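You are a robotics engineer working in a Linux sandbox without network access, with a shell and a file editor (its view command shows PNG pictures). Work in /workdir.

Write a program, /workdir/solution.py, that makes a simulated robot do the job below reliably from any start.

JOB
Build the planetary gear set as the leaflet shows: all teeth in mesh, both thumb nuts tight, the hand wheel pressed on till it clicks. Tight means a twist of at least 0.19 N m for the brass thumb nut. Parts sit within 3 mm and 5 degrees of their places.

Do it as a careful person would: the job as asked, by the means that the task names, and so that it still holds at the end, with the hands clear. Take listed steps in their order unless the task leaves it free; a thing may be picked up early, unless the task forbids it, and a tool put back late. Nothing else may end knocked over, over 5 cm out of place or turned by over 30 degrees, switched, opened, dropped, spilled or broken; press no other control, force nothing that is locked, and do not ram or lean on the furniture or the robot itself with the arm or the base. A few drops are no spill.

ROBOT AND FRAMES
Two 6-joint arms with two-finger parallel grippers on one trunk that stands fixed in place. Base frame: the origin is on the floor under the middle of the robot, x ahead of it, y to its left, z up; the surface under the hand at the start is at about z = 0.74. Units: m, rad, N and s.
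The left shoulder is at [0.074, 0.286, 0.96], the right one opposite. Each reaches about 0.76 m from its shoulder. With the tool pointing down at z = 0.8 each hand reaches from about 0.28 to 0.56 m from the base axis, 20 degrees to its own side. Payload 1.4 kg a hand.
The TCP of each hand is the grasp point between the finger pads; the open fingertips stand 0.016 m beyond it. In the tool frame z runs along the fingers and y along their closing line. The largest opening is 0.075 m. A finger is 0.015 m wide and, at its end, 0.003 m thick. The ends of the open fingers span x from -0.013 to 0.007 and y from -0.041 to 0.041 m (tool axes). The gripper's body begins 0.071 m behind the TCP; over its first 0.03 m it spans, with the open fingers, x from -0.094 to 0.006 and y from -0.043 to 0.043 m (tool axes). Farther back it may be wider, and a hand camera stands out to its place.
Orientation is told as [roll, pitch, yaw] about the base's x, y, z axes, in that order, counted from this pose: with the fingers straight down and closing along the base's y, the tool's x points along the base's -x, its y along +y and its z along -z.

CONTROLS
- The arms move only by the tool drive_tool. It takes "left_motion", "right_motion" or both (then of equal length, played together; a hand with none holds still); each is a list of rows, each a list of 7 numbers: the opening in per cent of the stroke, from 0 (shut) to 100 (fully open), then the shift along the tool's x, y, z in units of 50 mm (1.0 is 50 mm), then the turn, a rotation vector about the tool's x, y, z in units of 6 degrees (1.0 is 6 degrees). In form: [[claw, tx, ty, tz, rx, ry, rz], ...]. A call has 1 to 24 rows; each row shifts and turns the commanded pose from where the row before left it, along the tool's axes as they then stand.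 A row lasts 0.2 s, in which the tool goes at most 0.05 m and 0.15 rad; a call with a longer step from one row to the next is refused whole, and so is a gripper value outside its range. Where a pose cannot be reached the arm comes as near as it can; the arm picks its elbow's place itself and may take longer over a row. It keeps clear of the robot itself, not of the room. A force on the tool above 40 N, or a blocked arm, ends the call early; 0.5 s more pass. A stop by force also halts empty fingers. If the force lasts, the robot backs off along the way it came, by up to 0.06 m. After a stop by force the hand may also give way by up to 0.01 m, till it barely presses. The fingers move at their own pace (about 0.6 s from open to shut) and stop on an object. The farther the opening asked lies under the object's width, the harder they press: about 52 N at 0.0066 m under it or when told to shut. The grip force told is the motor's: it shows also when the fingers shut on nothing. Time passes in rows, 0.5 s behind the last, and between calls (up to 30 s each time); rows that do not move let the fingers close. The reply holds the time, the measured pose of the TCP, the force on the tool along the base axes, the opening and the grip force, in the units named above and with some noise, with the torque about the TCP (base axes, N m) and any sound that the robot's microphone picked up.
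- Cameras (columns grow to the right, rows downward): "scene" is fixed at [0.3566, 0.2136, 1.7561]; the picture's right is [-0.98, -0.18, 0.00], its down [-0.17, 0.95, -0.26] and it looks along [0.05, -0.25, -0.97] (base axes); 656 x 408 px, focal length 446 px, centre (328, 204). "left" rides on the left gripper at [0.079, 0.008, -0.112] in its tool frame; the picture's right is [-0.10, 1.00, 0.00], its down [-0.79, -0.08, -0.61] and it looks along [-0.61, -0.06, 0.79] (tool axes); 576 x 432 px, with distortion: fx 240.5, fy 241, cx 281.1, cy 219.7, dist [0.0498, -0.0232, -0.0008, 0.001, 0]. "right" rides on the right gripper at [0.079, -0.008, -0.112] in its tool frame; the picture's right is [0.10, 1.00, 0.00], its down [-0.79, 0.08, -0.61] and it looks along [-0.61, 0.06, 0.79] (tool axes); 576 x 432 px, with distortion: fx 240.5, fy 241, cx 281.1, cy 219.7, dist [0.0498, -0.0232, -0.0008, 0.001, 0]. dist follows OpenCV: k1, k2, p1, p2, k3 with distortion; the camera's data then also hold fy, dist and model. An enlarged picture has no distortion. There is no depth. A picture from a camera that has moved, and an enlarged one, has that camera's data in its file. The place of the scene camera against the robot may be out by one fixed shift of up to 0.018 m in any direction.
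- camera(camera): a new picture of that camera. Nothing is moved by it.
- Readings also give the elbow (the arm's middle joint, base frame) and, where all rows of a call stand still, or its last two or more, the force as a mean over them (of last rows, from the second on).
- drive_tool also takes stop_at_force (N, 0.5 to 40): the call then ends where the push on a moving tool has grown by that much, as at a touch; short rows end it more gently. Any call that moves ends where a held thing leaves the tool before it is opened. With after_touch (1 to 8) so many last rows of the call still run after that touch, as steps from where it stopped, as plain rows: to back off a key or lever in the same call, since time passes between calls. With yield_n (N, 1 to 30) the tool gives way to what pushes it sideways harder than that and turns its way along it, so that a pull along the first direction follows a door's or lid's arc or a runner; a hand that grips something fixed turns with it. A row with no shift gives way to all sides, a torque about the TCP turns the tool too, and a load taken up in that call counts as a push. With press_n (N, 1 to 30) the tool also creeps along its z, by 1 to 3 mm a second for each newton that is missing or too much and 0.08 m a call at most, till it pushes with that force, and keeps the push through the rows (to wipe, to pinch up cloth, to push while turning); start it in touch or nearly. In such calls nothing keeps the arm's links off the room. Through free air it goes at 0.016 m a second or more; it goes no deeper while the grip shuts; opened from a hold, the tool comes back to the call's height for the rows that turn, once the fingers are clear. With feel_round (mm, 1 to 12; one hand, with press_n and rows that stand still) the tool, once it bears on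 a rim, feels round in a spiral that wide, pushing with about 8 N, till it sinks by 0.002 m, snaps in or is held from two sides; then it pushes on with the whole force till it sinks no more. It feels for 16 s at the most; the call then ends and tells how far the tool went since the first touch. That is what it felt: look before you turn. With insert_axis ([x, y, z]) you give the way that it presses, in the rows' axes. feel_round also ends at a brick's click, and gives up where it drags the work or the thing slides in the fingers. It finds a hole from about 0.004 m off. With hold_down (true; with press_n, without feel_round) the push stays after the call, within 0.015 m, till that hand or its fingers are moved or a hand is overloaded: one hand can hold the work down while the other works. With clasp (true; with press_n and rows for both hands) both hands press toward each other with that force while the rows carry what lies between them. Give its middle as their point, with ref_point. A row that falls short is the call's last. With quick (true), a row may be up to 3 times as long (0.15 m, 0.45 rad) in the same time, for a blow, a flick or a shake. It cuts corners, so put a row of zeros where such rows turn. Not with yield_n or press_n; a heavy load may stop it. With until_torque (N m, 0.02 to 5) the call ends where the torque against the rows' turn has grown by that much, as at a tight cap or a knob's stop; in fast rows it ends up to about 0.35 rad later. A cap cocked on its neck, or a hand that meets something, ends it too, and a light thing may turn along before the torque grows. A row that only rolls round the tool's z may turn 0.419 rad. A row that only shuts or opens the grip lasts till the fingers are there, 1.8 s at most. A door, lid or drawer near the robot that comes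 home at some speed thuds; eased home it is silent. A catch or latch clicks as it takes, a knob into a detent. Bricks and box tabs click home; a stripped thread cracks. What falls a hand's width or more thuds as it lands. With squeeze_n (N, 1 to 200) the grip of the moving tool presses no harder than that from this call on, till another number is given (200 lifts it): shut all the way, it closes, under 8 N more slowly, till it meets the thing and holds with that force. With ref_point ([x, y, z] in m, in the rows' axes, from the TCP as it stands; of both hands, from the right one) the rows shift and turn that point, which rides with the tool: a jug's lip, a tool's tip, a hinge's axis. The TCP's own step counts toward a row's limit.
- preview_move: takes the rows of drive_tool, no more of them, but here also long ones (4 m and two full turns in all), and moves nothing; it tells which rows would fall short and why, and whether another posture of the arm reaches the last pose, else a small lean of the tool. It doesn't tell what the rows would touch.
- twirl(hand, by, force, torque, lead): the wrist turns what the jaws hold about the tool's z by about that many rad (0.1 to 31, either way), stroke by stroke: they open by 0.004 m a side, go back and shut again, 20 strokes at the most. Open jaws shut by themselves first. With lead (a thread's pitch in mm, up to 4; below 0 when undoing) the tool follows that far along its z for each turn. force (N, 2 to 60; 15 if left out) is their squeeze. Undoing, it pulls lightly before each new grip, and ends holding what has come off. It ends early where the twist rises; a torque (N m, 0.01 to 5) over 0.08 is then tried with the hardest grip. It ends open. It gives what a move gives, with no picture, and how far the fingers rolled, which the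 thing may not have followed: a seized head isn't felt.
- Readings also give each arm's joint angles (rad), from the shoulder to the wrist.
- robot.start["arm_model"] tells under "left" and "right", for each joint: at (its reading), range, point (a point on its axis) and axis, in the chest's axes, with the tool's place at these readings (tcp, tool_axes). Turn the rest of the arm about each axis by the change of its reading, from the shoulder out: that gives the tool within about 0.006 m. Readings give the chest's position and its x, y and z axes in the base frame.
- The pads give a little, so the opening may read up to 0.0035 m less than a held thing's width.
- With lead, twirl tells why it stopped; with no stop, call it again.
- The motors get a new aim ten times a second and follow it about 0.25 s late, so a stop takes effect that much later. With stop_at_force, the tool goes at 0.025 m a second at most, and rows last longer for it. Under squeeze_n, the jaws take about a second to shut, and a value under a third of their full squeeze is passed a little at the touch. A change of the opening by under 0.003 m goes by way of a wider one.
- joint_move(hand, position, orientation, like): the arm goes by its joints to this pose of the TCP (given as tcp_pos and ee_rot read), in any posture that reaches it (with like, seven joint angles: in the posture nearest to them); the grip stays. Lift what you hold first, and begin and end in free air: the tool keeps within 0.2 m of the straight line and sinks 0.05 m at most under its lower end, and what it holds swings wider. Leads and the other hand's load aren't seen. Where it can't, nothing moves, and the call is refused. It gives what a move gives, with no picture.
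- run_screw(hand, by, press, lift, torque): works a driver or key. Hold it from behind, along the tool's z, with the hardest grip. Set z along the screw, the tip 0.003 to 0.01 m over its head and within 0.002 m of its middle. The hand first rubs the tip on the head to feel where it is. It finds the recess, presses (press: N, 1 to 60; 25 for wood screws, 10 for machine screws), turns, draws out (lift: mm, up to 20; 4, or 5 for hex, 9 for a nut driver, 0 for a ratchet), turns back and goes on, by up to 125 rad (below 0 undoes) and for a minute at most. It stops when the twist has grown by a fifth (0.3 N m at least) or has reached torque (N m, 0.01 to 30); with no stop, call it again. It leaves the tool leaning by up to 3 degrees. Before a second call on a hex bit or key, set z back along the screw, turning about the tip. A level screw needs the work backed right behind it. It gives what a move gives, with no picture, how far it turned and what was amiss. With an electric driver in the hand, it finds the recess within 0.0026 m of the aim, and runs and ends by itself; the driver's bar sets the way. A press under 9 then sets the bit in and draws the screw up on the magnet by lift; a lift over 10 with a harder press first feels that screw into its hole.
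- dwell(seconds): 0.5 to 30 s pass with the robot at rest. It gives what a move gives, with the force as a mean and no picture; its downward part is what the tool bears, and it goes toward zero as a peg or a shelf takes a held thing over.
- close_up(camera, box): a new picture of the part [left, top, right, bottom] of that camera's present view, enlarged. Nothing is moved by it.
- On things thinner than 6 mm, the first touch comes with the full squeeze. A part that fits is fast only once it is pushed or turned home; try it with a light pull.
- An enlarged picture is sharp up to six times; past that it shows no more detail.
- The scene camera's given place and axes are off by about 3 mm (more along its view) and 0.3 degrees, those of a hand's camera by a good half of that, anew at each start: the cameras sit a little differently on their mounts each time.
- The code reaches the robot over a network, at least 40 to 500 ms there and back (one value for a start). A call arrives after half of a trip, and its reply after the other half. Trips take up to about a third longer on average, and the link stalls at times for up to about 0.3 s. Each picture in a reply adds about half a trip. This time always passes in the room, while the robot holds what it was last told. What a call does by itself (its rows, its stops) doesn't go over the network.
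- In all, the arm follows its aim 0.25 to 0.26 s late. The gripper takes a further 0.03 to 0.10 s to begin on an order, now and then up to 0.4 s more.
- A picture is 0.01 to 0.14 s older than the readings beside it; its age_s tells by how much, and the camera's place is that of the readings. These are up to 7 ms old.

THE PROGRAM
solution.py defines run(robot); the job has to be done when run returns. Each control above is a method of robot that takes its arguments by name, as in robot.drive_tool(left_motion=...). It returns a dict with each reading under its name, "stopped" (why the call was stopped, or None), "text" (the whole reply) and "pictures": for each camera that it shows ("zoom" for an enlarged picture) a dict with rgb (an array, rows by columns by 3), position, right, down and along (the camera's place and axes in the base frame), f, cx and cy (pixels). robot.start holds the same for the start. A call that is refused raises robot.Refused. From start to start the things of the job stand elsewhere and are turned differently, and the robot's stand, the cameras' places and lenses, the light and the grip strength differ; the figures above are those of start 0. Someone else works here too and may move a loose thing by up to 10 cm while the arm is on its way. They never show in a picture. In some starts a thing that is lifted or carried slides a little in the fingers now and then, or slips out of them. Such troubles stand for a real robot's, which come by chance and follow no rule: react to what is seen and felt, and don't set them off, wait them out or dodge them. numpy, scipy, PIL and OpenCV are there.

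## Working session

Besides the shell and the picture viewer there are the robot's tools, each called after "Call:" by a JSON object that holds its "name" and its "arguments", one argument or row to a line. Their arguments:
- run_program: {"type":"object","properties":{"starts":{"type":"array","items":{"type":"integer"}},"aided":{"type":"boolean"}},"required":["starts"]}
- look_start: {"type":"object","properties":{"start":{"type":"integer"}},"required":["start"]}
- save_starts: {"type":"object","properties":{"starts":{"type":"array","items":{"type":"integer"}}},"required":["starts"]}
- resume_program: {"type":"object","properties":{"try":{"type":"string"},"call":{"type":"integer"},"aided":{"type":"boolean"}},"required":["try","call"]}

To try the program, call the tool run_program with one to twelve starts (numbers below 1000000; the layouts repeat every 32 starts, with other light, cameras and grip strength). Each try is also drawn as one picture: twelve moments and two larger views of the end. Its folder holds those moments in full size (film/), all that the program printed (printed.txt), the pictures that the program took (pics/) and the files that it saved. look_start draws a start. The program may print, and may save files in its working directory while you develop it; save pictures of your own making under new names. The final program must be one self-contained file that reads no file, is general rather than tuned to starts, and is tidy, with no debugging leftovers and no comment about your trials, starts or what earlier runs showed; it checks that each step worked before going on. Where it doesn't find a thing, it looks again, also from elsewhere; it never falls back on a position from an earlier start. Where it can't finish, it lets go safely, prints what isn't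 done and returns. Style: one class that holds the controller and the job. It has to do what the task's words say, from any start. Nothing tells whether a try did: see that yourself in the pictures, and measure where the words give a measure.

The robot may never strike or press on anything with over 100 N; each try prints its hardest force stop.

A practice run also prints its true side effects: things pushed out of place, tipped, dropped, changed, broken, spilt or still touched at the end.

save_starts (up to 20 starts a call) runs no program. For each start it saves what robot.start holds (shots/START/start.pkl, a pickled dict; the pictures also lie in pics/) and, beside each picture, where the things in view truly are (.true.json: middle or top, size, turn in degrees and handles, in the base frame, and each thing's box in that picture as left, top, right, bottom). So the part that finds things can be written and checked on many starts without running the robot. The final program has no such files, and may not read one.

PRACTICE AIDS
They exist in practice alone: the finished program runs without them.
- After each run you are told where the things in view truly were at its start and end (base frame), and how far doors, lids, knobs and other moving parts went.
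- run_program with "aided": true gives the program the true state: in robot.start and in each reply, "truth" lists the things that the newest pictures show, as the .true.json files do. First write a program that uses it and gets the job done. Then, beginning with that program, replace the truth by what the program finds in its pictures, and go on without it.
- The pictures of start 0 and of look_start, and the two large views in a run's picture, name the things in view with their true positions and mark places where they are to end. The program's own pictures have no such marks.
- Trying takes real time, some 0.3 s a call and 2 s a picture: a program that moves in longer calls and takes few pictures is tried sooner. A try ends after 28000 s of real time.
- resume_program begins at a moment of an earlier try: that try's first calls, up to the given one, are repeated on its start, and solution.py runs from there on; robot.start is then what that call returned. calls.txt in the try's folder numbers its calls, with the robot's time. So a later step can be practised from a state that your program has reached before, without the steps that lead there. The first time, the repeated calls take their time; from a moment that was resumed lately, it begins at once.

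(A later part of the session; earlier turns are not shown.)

```bash
cd /workdir; for s in 128 129 130 132 133 135 136 137 138 140 142; do echo "== $s"; grep  'DROP \|FALLEN\|failed\|left the tool\|take.*lean [1-9]\|put_down' runs/029_start$s/log.txt | cut -c1-170 | head -42; done
```

```text
== 128
[82-91] put_down (400.0 -200.0 740.0 yaw -22.5 lean 0.0) tool [-39.    0.1  -0.7] r 354 cpu 0.2
   [120] FALLEN sun gear 0.24/69 at (436.3 51.6 760.7 yaw -48.3 lean 95.5) low 739.9 TRUE [  3.6 128.    5.6] tilt 0
A step has failed: the sun gear is not where it was.
[266-275] put_down (480.0 -160.0 740.0 yaw 0.0 lean 0.0) tool [ -2.7 -40.2   0.4] r 443 cpu 0.2
[328-337] put_down (480.0 -160.0 740.0 yaw 0.0 lean 0.0) tool [ -3.  -40.8   0.4] r 443 cpu 0.2
DROP bridge t 0.99 (393.0 -8.1 821.6 yaw 83.0 lean 0.4) from plate 4
A step has failed: the right hand has lost its hold.
   [517] FALLEN bridge 0.85/291 at (425.2 -10.6 775.7 yaw 79.3 lean 7.0) low 773.7 TRUE [-6.7 -3.3  0.3] tilt 173
A step has failed: the bridge cannot be gripped as it has fallen.
   [528] FALLEN bridge 0.95/251 at (425.1 -11.2 775.9 yaw 79.5 lean 6.3) low 774.1 TRUE [-6.5 -2.7  0.1] tilt 173
[530-540] take bridge lean 7 (1, 1, 10) cost 11.3 w 30.0 cpu 0.6
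[540-549] put_down (424.7 -241.5 741.8 yaw 51.3 lean 1.4) tool [ 45.6 -10.2   0.4] r 369 cpu 0.3
   [600] FALLEN thumb nut 0.65/153 at (594.2 -342.3 744.5 yaw 4.1 lean 21.0) low 742.1 TRUE [-22.4   5.1  -4. ] tilt 0
A step has failed: the thumb nut has fallen over.
   [609] FALLEN thumb nut 1.00/233 at (581.1 -332.4 739.4 yaw 5.8 lean 0.9) low 739.3 TRUE [-8.2 -2.6  0.6] tilt 0
DROP thumb nut t 0.27 (543.4 -251.5 816.6 yaw -76.5 lean 1.1) from plate 289
A step has failed: the right hand has lost its hold.
   [639] FALLEN thumb nut 0.45/107 at (539.8 -256.6 743.6 yaw 2.9 lean 29.5) low 740.3 TRUE [-18.7  -4.   13.3] tilt 0
A step has failed: the thumb nut is not where it fell.
   [648] FALLEN thumb nut 0.60/168 at (527.5 -262.0 760.0 yaw 3.9 lean 158.8) low 742.4 TRUE [-10.4   2.4   9.5] tilt 0
[650-661] take thumb nut lean 169 (1, None, -10) cost 43.0 w 24.5 cpu 0.3
[661-670] put_down (381.0 -299.8 754.6 yaw 44.5 lean 98.3) tool [-43.7 -49.1  -0.4] r 321 cpu 0.1
   [676] FALLEN thumb nut 0.98/233 at (402.1 -320.5 740.6 yaw 0.5 lean 0.7) low 740.5 TRUE [-8.1 -1.6 -0.6] tilt 0
   [866] FALLEN thumb nut 0.99/248 at (634.1 -112.0 737.2 yaw -3.4 lean 0.3) low 737.2 TRUE [-7.1 -5.   2.8] tilt 0
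[875-884] put_down (420.0 160.0 740.0 yaw 40.0 lean 0.0) tool [-12.4 -39.   -0. ] r 584 cpu 0.2
== 129
[91-100] put_down (300.0 300.0 740.0 yaw 45.0 lean 0.0) tool [41.  -0.3  0.4] r 240 cpu 0.3
DROP planet gear t 0.59 (346.8 -32.2 816.8 yaw 47.4 lean 0.3) from plate 82
A step has failed: the right hand has lost its hold.
   [216] FALLEN planet gear 0.92/278 at (346.5 -41.4 747.0 yaw -10.9 lean 19.7) low 740.4 TRUE [-0.8 -2.6 -0.3] tilt 20
[221-230] take planet gear lean 20 (1, 1, 0) cost 3.0 w 16.7 cpu 0.5
[230-239] put_down (320.1 -111.6 740.3 yaw 21.8 lean 1.0) tool [-0.7  0.3  0.2] r 321 cpu 0.2
DROP spacer sleeve t 1.00 (434.5 57.2 817.3 yaw 5.1 lean 0.4) from plate 90
A step has failed: the left hand has lost its hold.
   [416] FALLEN spacer sleeve 0.87/132 at (479.3 67.6 738.1 yaw 0.0 lean 2.4) low 737.8 TRUE [-2.8 -2.3  2. ] tilt 0
A step has failed: the thumb nut cannot be gripped as it lies.
A step has failed: the thumb nut cannot be gripped as it lies.
[733-742] put_down (360.0 180.0 740.0 yaw -20.0 lean 0.0) tool [  1.4 -40.2  -0. ] r 323 cpu 0.2
   [758] !! stopped in row 10 (left hand): the held thing left the tool; the commanded pose is now the measured one | ["left joints allow a turn about the tool's z of: [2
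A step has failed: the left hand has lost its hold.
   [770] FALLEN thumb nut 0.95/191 at (293.8 99.4 758.5 yaw 22.7 lean 45.8) low 752.8 TRUE [-3.  -3.5 -0.4] tilt 46
[774-783] take thumb nut lean 45 (0, None, 50) cost 5.0 w 24.4 cpu 0.4
[783-792] put_down (304.8 220.3 740.5 yaw 57.3 lean 4.5) tool [-0.   0.2 -0. ] r 257 cpu 0.2
   [798] FALLEN thumb nut 0.98/232 at (303.3 220.3 740.3 yaw -2.8 lean 0.6) low 740.2 TRUE [-2.3 -3.3 -0.3] tilt 0
== 130
[83-92] put_down (460.0 140.0 740.0 yaw -30.0 lean 0.0) tool [-8.3 -0.2 -0.1] r 431 cpu 0.1
   [108] !! stopped in row 8 (right hand): the held thing left the tool; the commanded pose is now the measured one | ["right joints allow a turn about the tool's z of: [
A step has failed: the right hand has lost its hold.
   [120] FALLEN thumb nut 0.92/264 at (304.5 -25.5 755.1 yaw -86.8 lean 178.7) low 740.8 TRUE [-2.4  5.6 -1.1] tilt 180
A step has failed: the fingers did not close on the thumb nut.
   [143] FALLEN thumb nut 0.91/262 at (315.1 1.9 755.0 yaw 2.3 lean 179.4) low 740.8 TRUE [-2.1  5.2 -1. ] tilt 180
[145-154] take thumb nut lean 179 (0, None, 50) cost 41.4 w 24.5 cpu 0.4
   [155] !! stopped in row 7 (left hand): the held thing left the tool; the commanded pose is now the measured one | ["left joints allow a turn about the tool's z of: [1.
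A step has failed: the left hand has lost its hold.
   [167] FALLEN thumb nut 0.90/258 at (314.6 2.6 755.1 yaw -5.9 lean 178.5) low 740.8 TRUE [-1.5  5.5 -1.2] tilt 180
[169-179] take thumb nut lean 179 (0, None, 50) cost 41.3 w 24.4 cpu 0.4
[179-188] put_down (313.0 248.9 753.8 yaw 29.3 lean 94.9) tool [-45.1  34.8  -0.1] r 258 cpu 0.2
   [194] FALLEN thumb nut 0.93/242 at (316.3 249.6 751.5 yaw 33.5 lean 90.0) low 738.8 TRUE [-4.4  3.6  1.5] tilt 90
[196-206] take thumb nut lean 91 (0, None, 50) cost 3.2 w 24.5 cpu 0.4
   [207] !! stopped in row 7 (left hand): the held thing left the tool; the commanded pose is now the measured one | ["left joints allow a turn about the tool's z of: [1.
A step has failed: the left hand has lost its hold.
   [218] FALLEN thumb nut 0.97/278 at (319.5 178.9 754.4 yaw -93.0 lean 179.7) low 740.4 TRUE [-3.5  4.  -0.4] tilt 180
A step has failed: the thumb nut is not where it was.
   [232] FALLEN thumb nut 0.94/273 at (360.7 107.3 754.8 yaw 7.0 lean 179.6) low 740.7 TRUE [-2.6  4.8 -0.8] tilt 180
[236-246] take thumb nut lean 180 (1, None, 50) cost 43.2 w 23.2 cpu 0.4
   [247] !! stopped in row 1 (right hand): the held thing left the tool; the commanded pose is now the measured one | ["right joints allow a turn about the tool's z of: [
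A step has failed: the right hand has lost its hold.
   [259] FALLEN thumb nut 0.97/278 at (357.3 148.5 754.3 yaw 1.0 lean 179.7) low 740.3 TRUE [-3.3  4.5 -0.3] tilt 180
[261-271] take thumb nut lean 179 (0, None, 50) cost 41.4 w 24.2 cpu 0.4
[271-280] put_down (313.2 248.3 754.2 yaw 26.0 lean 96.4) tool [-44.7  34.6  -0.2] r 258 cpu 0.2
   [286] FALLEN thumb nut 0.92/239 at (311.9 246.2 752.2 yaw 32.9 lean 90.1) low 739.4 TRUE [-4.1  3.9  0.8] tilt 90
[288-298] take thumb nut lean 91 (0, None, 50) cost 3.2 w 24.4 cpu 0.4
[298-307] put_down (311.5 274.2 740.7 yaw 137.3 lean 6.0) tool [-0.2 34.9 -0.2] r 253 cpu 0.2
DROP sun gear t 0.55 (359.5 50.1 814.9 yaw -56.8 lean 0.3) from plate 75
A step has failed: the left hand has lost its hold.
   [357] FALLEN sun gear 0.86/323 at (361.0 50.8 754.6 yaw 3.3 lean 1.3) low 754.2 TRUE [-4.3  5.7 -2.4] tilt 0
[369-378] put_down (311.1 134.8 740.1 yaw 44.5 lean 0.3) tool [-0.  -9.7 -0.1] r 502 cpu 0.2
DROP ring gear t 0.42 (502.5 121.2 812.4 yaw -51.1 lean 0.5) from plate 165
A step has failed: the left hand has lost its hold.
   [583] FALLEN ring gear 0.93/730 at (503.6 118.9 754.8 yaw 0.7 lean 13.4) low 739.8 TRUE [-3.9  5.   0.7] tilt 14
[585-594] take ring gear lean 13 (0, 1, 20) cost 5.1 w 6.7 cpu 1.6
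[594-603] put_down (564.3 239.1 741.4 yaw 2.0 lean 1.2) tool [  0.3 -19.7   0.1] r 508 cpu 0.7
   [963] !! stopped in row 10 (right hand): the held thing left the tool; the commanded pose is now the measured one | ["right joints allow a turn about the tool's z of: 
A step has failed: the right hand has lost its hold.
   [975] FALLEN thumb nut 0.92/261 at (431.9 -123.1 755.8 yaw -1.7 lean 179.0) low 741.5 TRUE [-2.9  6.  -1.8] tilt 180
A step has failed: the fingers did not close on the thumb nut.
   [995] FALLEN thumb nut 0.95/232 at (434.4 -115.7 756.1 yaw 52.7 lean 179.1) low 741.9 TRUE [-2.5  5.6 -2.1] tilt 180
== 132
A step has failed: the plate was moved.
DROP sun gear t 0.70 (520.8 75.2 817.4 yaw -48.8 lean 0.2) from plate 86
A step has failed: the left hand has lost its hold.
   [99] FALLEN sun gear 0.28/42 at (475.9 52.6 793.3 yaw -31.7 lean 112.5) low 769.9 TRUE [-37.2 100.1 -20.2] tilt 0
A step has failed: the sun gear is not where it fell.
   [110] FALLEN sun gear 0.27/78 at (522.2 62.4 752.2 yaw -49.2 lean 30.0) low 742.1 TRUE [-66.6 102.4  -8.8] tilt 0
A step has failed: the sun gear is not where it fell.
   [121] FALLEN sun gear 0.17/63 at (521.4 75.9 743.3 yaw -47.5 lean 0.9) low 743.0 TRUE [-74.7  97.   -3.1] tilt 0
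A step has failed: the sun gear is not where it fell.
   [132] FALLEN sun gear 0.35/85 at (535.9 14.3 792.6 yaw 131.1 lean 140.6) low 753.0 TRUE [-77.7 148.6 -10.2] tilt 0
A step has failed: the sun gear is not where it fell.
[154-163] put_down (500.0 -280.0 740.0 yaw 0.0 lean 0.0) tool [-2.4 -0.4  0.1] r 440 cpu 0.2
[180-189] put_down (540.0 -240.0 740.0 yaw 60.0 lean 0.0) tool [52.5 -0.1 -0.1] r 484 cpu 0.2
[207-216] put_down (600.0 -320.0 740.0 yaw 0.0 lean 0.0) tool [  2.5 -20.1  -0.4] r 540 cpu 0.3
DROP planet gear t 0.56 (478.6 -16.2 816.7 yaw -52.4 lean 0.5) from plate 95
A step has failed: the left hand has lost its hold.
   [365] FALLEN planet gear 0.87/297 at (471.0 -20.5 749.3 yaw 5.8 lean 21.9) low 741.7 TRUE [-16.3 -12.   -1.4] tilt 23
[370-379] take planet gear lean 23 (0, 0, 0) cost 3.2 w 16.9 cpu 0.5
[379-389] put_down (563.2 131.7 743.3 yaw 71.8 lean 9.8) tool [90.   9.9 -0.3] r 531 cpu 0.3
   [397] FALLEN planet gear 0.96/343 at (563.1 136.9 740.7 yaw 73.0 lean 0.2) low 740.6 TRUE [-12.2 -15.9  -0.7] tilt 0
A step has failed: the place of the planet gear is out of reach.
A step has failed: the place of the planet gear is out of reach.
A step has failed: the place of the planet gear is out of reach.
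A step has failed: the place of the planet gear is out of reach.
A step has failed: the place of the planet gear is out of reach.
A step has failed: the place of the planet gear is out of reach.
A step has failed: the place of the planet gear is out of reach.
== 133
[83-92] put_down (460.0 160.0 740.0 yaw -15.0 lean 0.0) tool [ 4.1 -1.2  0.2] r 424 cpu 0.1
[108-117] put_down (420.0 -220.0 740.0 yaw 0.0 lean 0.0) tool [ 2.9  0.1 -0.6] r 369 cpu 0.2
[134-143] put_down (500.0 260.0 740.0 yaw 0.0 lean 0.0) tool [-5.1 -0.1  0.2] r 442 cpu 0.6
[159-168] put_down (420.0 360.0 740.0 yaw 22.5 lean 0.0) tool [12.7  0.1  0.4] r 365 cpu 0.3
DROP ring gear t 0.86 (412.4 33.6 811.0 yaw -72.9 lean 0.9) from plate 42
A step has failed: the left hand has lost its hold.
   [411] FALLEN ring gear 0.94/722 at (426.2 17.8 767.3 yaw -70.7 lean 14.0) low 751.5 TRUE [ 0.7 -2.4  0.3] tilt 14
[413-423] take ring gear lean 14 (1, 0, 30) cost 6.1 w 6.0 cpu 1.7
[423-432] put_down (596.8 -122.4 742.7 yaw 14.0 lean 2.4) tool [  8.7 -29.9   2.2] r 565 cpu 0.6
DROP thumb nut t 1.00 (390.1 -87.6 818.5 yaw 31.6 lean 0.3) from plate 86
A step has failed: the right hand has lost its hold.
   [601] FALLEN thumb nut 0.97/222 at (391.4 -88.7 794.8 yaw -7.0 lean 0.8) low 794.7 TRUE [ 0.5 -1.4 -0.8] tilt 0
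[613-622] put_down (422.1 -181.8 740.1 yaw 17.8 lean 0.7) tool [ 0.3 -9.6  0.1] r 381 cpu 0.2
== 135
   [74] FALLEN spacer sleeve 0.32/49 at (456.2 46.9 769.7 yaw 0.1 lean 71.6) low 762.2 TRUE [-275.3  127.   -20.1] tilt 0
A step has failed: the spacer sleeve is not where it was.
   [85] FALLEN spacer sleeve 0.31/32 at (439.4 117.7 751.3 yaw -0.0 lean 0.7) low 751.2 TRUE [-245.3   56.4  -11.2] tilt 0
A step has failed: the spacer sleeve is not where it was.
[103-112] put_down (360.0 200.0 740.0 yaw 0.0 lean 0.0) tool [18.3  0.3  0.3] r 316 cpu 0.3
DROP planet gear t 0.39 (292.1 -53.3 815.9 yaw 55.7 lean 0.5) from plate 109
A step has failed: the right hand has lost its hold.
   [196] FALLEN planet gear 0.92/320 at (294.9 -54.2 746.9 yaw -5.2 lean 19.8) low 740.3 TRUE [-1.8  2.9 -0.2] tilt 20
[198-207] take planet gear lean 20 (0, 1, 20) cost 8.3 w 16.6 cpu 0.5
[207-217] put_down (519.7 95.3 740.3 yaw -38.7 lean 0.9) tool [ -0.1 -19.8  -0.3] r 503 cpu 0.2
DROP ring gear t 0.95 (382.0 33.5 812.9 yaw -71.0 lean 0.4) from plate 16
A step has failed: the left hand has lost its hold.
   [385] FALLEN ring gear 0.96/737 at (381.4 34.0 764.1 yaw -80.3 lean 11.7) low 750.9 TRUE [-1.4  3.   1.3] tilt 12
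[391-400] take ring gear lean 12 (0, 0, 0) cost 3.8 w 6.9 cpu 1.4
[400-409] put_down (323.0 361.3 740.6 yaw -2.2 lean 0.5) tool [-0.6  0.3 -0.2] r 270 cpu 0.5
[492-501] put_down (240.0 40.0 740.0 yaw -60.0 lean 0.0) tool [-4.4 20.2  0.1] r 316 cpu 0.1
== 136
[84-93] put_down (480.0 140.0 740.0 yaw -15.0 lean 0.0) tool [ 5.9 -0.  -0.2] r 449 cpu 0.1
   [103] FALLEN planet gear 0.07/14 at (383.1 -18.0 762.2 yaw 107.5 lean 111.5) low 739.9 TRUE [15.  42.4 -5.8] tilt 0
A step has failed: the planet gear is not where it was.
[124-133] put_down (400.0 -200.0 740.0 yaw 0.0 lean 0.0) tool [-1.3 -9.8 -0.8] r 354 cpu 0.2
DROP spacer sleeve t 0.17 (478.8 102.6 817.6 yaw -19.4 lean 0.6) from plate 138
A step has failed: the left hand has lost its hold.
   [449] FALLEN spacer sleeve 0.91/138 at (473.1 107.4 746.5 yaw 60.9 lean 90.8) low 738.3 TRUE [-1.3 -7.5  1.6] tilt 90
[451-463] take spacer sleeve lean 90 (0, None, 50) cost 3.0 w 14.8 cpu 0.3
[463-472] put_down (298.2 220.8 740.5 yaw 4.4 lean 3.7) tool [ 0.  35.7 -0.2] r 251 cpu 0.1
DROP thumb nut t 0.42 (376.3 -135.5 815.0 yaw 27.0 lean 0.2) from plate 132
A step has failed: the right hand has lost its hold.
   [573] FALLEN thumb nut 0.96/228 at (358.7 -120.9 741.0 yaw 4.4 lean 0.6) low 740.9 TRUE [-0.8 -6.2 -1. ] tilt 0
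== 137
[85-94] put_down (480.0 -200.0 740.0 yaw 0.0 lean 0.0) tool [-13.4  -1.    0. ] r 432 cpu 0.1
[111-120] put_down (440.0 140.0 740.0 yaw -30.0 lean 0.0) tool [-8.   0.3 -0.4] r 412 cpu 0.2
[138-147] put_down (420.0 -200.0 740.0 yaw 0.0 lean 0.0) tool [-0.5  0.   0.4] r 374 cpu 0.2
[163-172] put_down (500.0 -280.0 740.0 yaw -30.0 lean 0.0) tool [-17.5   0.3   0. ] r 440 cpu 0.2
[189-198] put_down (280.0 -140.0 740.0 yaw -90.0 lean 0.0) tool [-28.1   0.6  -0.2] r 492 cpu 0.3
DROP sun gear t 0.92 (406.4 -16.5 817.3 yaw -111.6 lean 0.2) from plate 15
A step has failed: the left hand has lost its hold.
   [272] FALLEN sun gear 0.93/347 at (402.8 -32.8 752.9 yaw -3.0 lean 0.6) low 752.7 TRUE [ 7.4  7.  -0.7] tilt 0
[283-292] put_down (490.2 -391.4 740.1 yaw -11.8 lean 0.3) tool [-0.2  0.5 -0. ] r 440 cpu 0.2
DROP thumb nut t 0.52 (403.8 -154.9 814.4 yaw 13.8 lean 0.3) from plate 124
A step has failed: the right hand has lost its hold.
   [659] FALLEN thumb nut 0.95/272 at (419.1 -187.0 755.0 yaw 32.7 lean 179.1) low 740.8 TRUE [ 6.8  6.9 -1. ] tilt 180
[663-675] take thumb nut lean 180 (0, None, 50) cost 41.4 w 24.3 cpu 0.4
   [676] !! stopped in row 7 (left hand): the held thing left the tool; the commanded pose is now the measured one | ["left joints allow a turn about the tool's z of: [2.
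A step has failed: the left hand has lost its hold.
   [688] FALLEN thumb nut 0.92/265 at (374.7 -116.1 768.0 yaw -5.0 lean 179.1) low 753.8 TRUE [ 7.3  7.  -2. ] tilt 180
[690-699] take thumb nut lean 179 (1, None, 50) cost 41.8 w 24.2 cpu 0.4
[699-708] put_down (275.3 -109.0 754.0 yaw 0.7 lean 95.1) tool [44.5 35.5 -0.3] r 288 cpu 0.2
   [715] FALLEN thumb nut 0.89/229 at (273.5 -111.2 753.4 yaw -2.7 lean 90.4) low 740.6 TRUE [ 7.8  7.2 -0.4] tilt 90
[720-731] take thumb nut lean 91 (1, None, 50) cost 3.2 w 24.4 cpu 0.4
[731-740] put_down (289.7 -191.6 740.7 yaw -119.7 lean 5.8) tool [-45.5  34.5  -0.8] r 254 cpu 0.2
   [746] FALLEN thumb nut 0.99/232 at (287.4 -192.4 741.7 yaw 0.3 lean 0.4) low 741.7 TRUE [ 7.6  6.4 -1.7] tilt 0
== 138
[85-94] put_down (480.0 -140.0 740.0 yaw 0.0 lean 0.0) tool [-5.6  0.2 -0.9] r 449 cpu 0.2
[110-119] put_down (380.0 220.0 740.0 yaw -22.5 lean 0.0) tool [-8.1 -0.4 -0.1] r 330 cpu 0.2
DROP planet gear t 0.93 (444.4 1.4 813.6 yaw -39.5 lean 0.3) from plate 44
A step has failed: the right hand has lost its hold.
   [242] FALLEN planet gear 0.78/132 at (442.7 -51.5 776.7 yaw 9.9 lean 178.5) low 752.5 TRUE [ 4.  -8.6 -0.7] tilt 180
[247-256] take planet gear lean 180 (0, None, 50) cost 41.4 w 39.7 cpu 0.5
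[256-265] put_down (371.9 362.7 760.6 yaw 133.8 lean 95.6) tool [46.8 35.8  1.4] r 318 cpu 0.2
   [271] FALLEN planet gear 0.67/201 at (364.2 367.1 760.5 yaw -34.3 lean 90.3) low 740.6 TRUE [  4.5 -11.1  -0.4] tilt 90
[273-282] take planet gear lean 90 (0, None, 50) cost 3.2 w 38.7 cpu 0.4
[282-291] put_down (369.3 359.3 741.9 yaw 11.6 lean 5.5) tool [46.6 35.5  0.4] r 315 cpu 0.2
   [297] FALLEN planet gear 0.89/314 at (363.7 355.7 740.2 yaw 12.6 lean 0.4) low 740.1 TRUE [  5.3 -10.6  -0.2] tilt 0
[385-394] put_down (460.0 -140.0 740.0 yaw 30.0 lean 0.0) tool [  8.5 -50.1   0.5] r 431 cpu 0.2
DROP spacer sleeve t 0.96 (420.9 -43.7 816.2 yaw 58.2 lean 0.2) from plate 76
A step has failed: the left hand has lost its hold.
   [533] FALLEN spacer sleeve 0.49/68 at (415.1 -7.4 752.5 yaw 58.8 lean 3.2) low 752.0 TRUE [ 1.1 13.4  5.7] tilt 91
A step has failed: the spacer sleeve is not where it fell.
   [544] FALLEN spacer sleeve 0.53/55 at (440.1 40.9 773.7 yaw -179.9 lean 117.0) low 754.1 TRUE [-35.4 -34.4   4.6] tilt 91
A step has failed: the spacer sleeve is not where it fell.
   [555] FALLEN spacer sleeve 0.95/133 at (401.3 24.5 772.4 yaw 49.6 lean 90.1) low 764.6 TRUE [ 5.2 -9.5 -0.4] tilt 91
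A step has failed: the spacer sleeve cannot be gripped as it has fallen.
   [566] FALLEN spacer sleeve 0.88/107 at (401.6 23.6 771.2 yaw 50.2 lean 88.9) low 763.5 TRUE [ 4.6 -9.   0.5] tilt 91
A step has failed: the spacer sleeve cannot be gripped as it has fallen.
   [577] FALLEN spacer sleeve 0.92/140 at (400.8 24.3 772.9 yaw 50.4 lean 91.1) low 764.6 TRUE [ 5.5 -9.5 -0.6] tilt 91
A step has failed: the spacer sleeve cannot be gripped as it has fallen.
   [588] FALLEN spacer sleeve 0.94/113 at (402.6 22.8 770.3 yaw 49.9 lean 88.9) low 762.5 TRUE [ 3.8 -7.9  1.5] tilt 91
A step has failed: the spacer sleeve cannot be gripped as it has fallen.
   [599] FALLEN spacer sleeve 0.92/108 at (402.7 22.3 769.8 yaw 51.5 lean 88.7) low 762.0 TRUE [ 3.5 -7.7  1.8] tilt 91
A step has failed: the spacer sleeve cannot be gripped as it has fallen.
   [610] FALLEN spacer sleeve 0.90/127 at (401.9 24.7 771.3 yaw 47.7 lean 84.7) low 763.5 TRUE [ 5.2 -9.  -0.6] tilt 91
A step has failed: the spacer sleeve cannot be gripped as it has fallen.
   [621] FALLEN spacer sleeve 0.96/101 at (400.0 23.8 772.8 yaw 49.8 lean 90.2) low 764.9 TRUE [ 6.4 -8.9 -0.8] tilt 91
A step has failed: the spacer sleeve cannot be gripped as it has fallen.
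   [632] FALLEN spacer sleeve 0.78/100 at (401.1 24.4 774.1 yaw 49.8 lean 95.4) low 763.7 TRUE [ 5.4 -9.5 -0.8] tilt 91
A step has failed: the spacer sleeve cannot be gripped as it has fallen.
   [643] FALLEN spacer sleeve 0.90/108 at (402.1 22.6 771.2 yaw 51.7 lean 91.7) low 762.5 TRUE [ 4.1 -8.   1.2] tilt 91
A step has failed: the spacer sleeve cannot be gripped as it has fallen.
   [654] FALLEN spacer sleeve 0.95/94 at (399.6 23.8 772.5 yaw 52.3 lean 92.9) low 763.3 TRUE [ 6.5 -9.4  0.2] tilt 91
A step has failed: the spacer sleeve cannot be gripped as it has fallen.
== 140
[85-94] put_down (400.0 180.0 740.0 yaw 0.0 lean 0.0) tool [19.5  0.3 -0.8] r 361 cpu 0.2
DROP planet gear t 0.93 (400.8 54.6 814.3 yaw 53.2 lean 0.6) from plate 47
A step has failed: the right hand has lost its hold.
   [304] FALLEN planet gear 0.95/330 at (402.6 55.6 752.4 yaw -3.9 lean 0.1) low 752.3 TRUE [ 3.4 -1.6 -0.4] tilt 0
[315-324] put_down (321.1 272.5 740.3 yaw -21.1 lean 0.9) tool [ 0.5 -9.8  0.1] r 263 cpu 0.2
   [341] !! stopped in row 12 (left hand): the held thing left the tool; the commanded pose is now the measured one | ["left joints allow a turn about the tool's z of: [1
A step has failed: the left hand has lost its hold.
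   [352] FALLEN planet gear 0.89/315 at (367.6 175.2 748.2 yaw -15.2 lean 0.1) low 748.2 TRUE [ 3.4 -1.1 -0.2] tilt 0
[364-373] put_down (318.4 273.0 740.1 yaw -20.9 lean 0.2) tool [-0.   0.3 -0. ] r 260 cpu 0.2
DROP bridge t 0.70 (372.4 80.2 817.4 yaw 8.8 lean 0.4) from plate 45
A step has failed: the left hand has lost its hold.
   [543] FALLEN bridge 0.74/239 at (380.5 81.1 777.6 yaw 7.8 lean 8.4) low 767.9 TRUE [-3.8 -1.6 -1.6] tilt 5
[545-555] take bridge lean 6 (0, 0, 10) cost 9.1 w 32.6 cpu 0.6
[555-564] put_down (403.6 227.5 740.6 yaw -12.7 lean 1.5) tool [ 0.6 -9.8 -0.2] r 351 cpu 0.2
A step has failed: the fingers did not close on the thumb nut.
A step has failed: the fingers did not close on the thumb nut.
== 142
[82-91] put_down (440.0 260.0 740.0 yaw -30.0 lean 0.0) tool [-8.3  0.5 -0.6] r 382 cpu 0.2
[107-116] put_down (400.0 -120.0 740.0 yaw 22.5 lean 0.0) tool [-5.3  0.2 -1. ] r 385 cpu 0.2
DROP ring gear t 0.97 (381.7 39.5 808.5 yaw -78.4 lean 0.4) from plate 10
A step has failed: the left hand has lost its hold.
   [372] FALLEN ring gear 0.93/726 at (379.8 40.4 765.8 yaw -77.5 lean 12.0) low 752.3 TRUE [-10.2  -6.2  -0.3] tilt 12
[376-386] take ring gear lean 12 (0, 1, 0) cost 3.1 w 6.9 cpu 1.6
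   [390] !! stopped in row 1 (left hand): the held thing left the tool; the commanded pose is now the measured one | ["left joints allow a turn about the tool's z of: [2.
A step has failed: the left hand has lost its hold.
   [401] FALLEN ring gear 0.91/809 at (475.1 283.1 740.3 yaw -2.2 lean 0.2) low 740.0 TRUE [-11.2  -6.1  -0. ] tilt 0
DROP spacer sleeve t 0.96 (379.5 -48.5 812.3 yaw 79.0 lean 0.7) from plate 81
A step has failed: the right hand has lost its hold.
   [498] FALLEN spacer sleeve 0.57/55 at (363.9 -14.9 767.6 yaw 148.7 lean 118.2) low 747.7 TRUE [-4.1 -1.7  6.9] tilt 131
A step has failed: the spacer sleeve is not where it fell.
   [509] FALLEN spacer sleeve 0.52/61 at (364.0 110.1 760.9 yaw -0.0 lean 1.2) low 760.8 TRUE [-9.1  1.6 -8.8] tilt 0
A step has failed: the spacer sleeve is not where it fell.
   [520] FALLEN spacer sleeve 0.47/70 at (419.9 39.5 761.5 yaw -0.1 lean 56.6) low 755.0 TRUE [-38.3 -50.2  -1.2] tilt 131
A step has failed: the spacer sleeve is not where it fell.
   [531] FALLEN spacer sleeve 0.54/61 at (346.7 34.1 770.6 yaw -177.7 lean 95.8) low 760.0 TRUE [ 37.  -43.   -1.2] tilt 131
A step has failed: the spacer sleeve cannot be gripped as it has fallen.
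   [542] FALLEN spacer sleeve 0.44/60 at (347.9 23.2 767.0 yaw 7.2 lean 85.3) low 759.2 TRUE [ 35.8 -34.7  -0.1] tilt 131
A step has failed: the spacer sleeve is not where it fell.
   [553] FALLEN spacer sleeve 0.54/62 at (349.4 30.6 762.1 yaw 2.4 lean 91.3) low 753.6 TRUE [ 34.4 -39.8   6.2] tilt 131
A step has failed: the spacer sleeve is not where it fell.
   [564] FALLEN spacer sleeve 0.54/61 at (364.2 113.5 758.6 yaw -0.0 lean 2.4) low 758.3 TRUE [-9.6 -2.  -6.5] tilt 0
   [566] FALLEN spacer sleeve 0.93/96 at (365.1 120.4 750.7 yaw -0.0 lean 2.4) low 750.4 TRUE [-10.5  -8.9   1.5] tilt 0
[586-595] put_down (357.9 214.8 740.0 yaw 60.2 lean 0.3) tool [  0.4 -29.4  -0.3] r 595 cpu 0.1
[879-888] put_down (460.0 -120.0 740.0 yaw 20.0 lean 0.0) tool [ -4.4 -38.9   0.2] r 439 cpu 0.2
```

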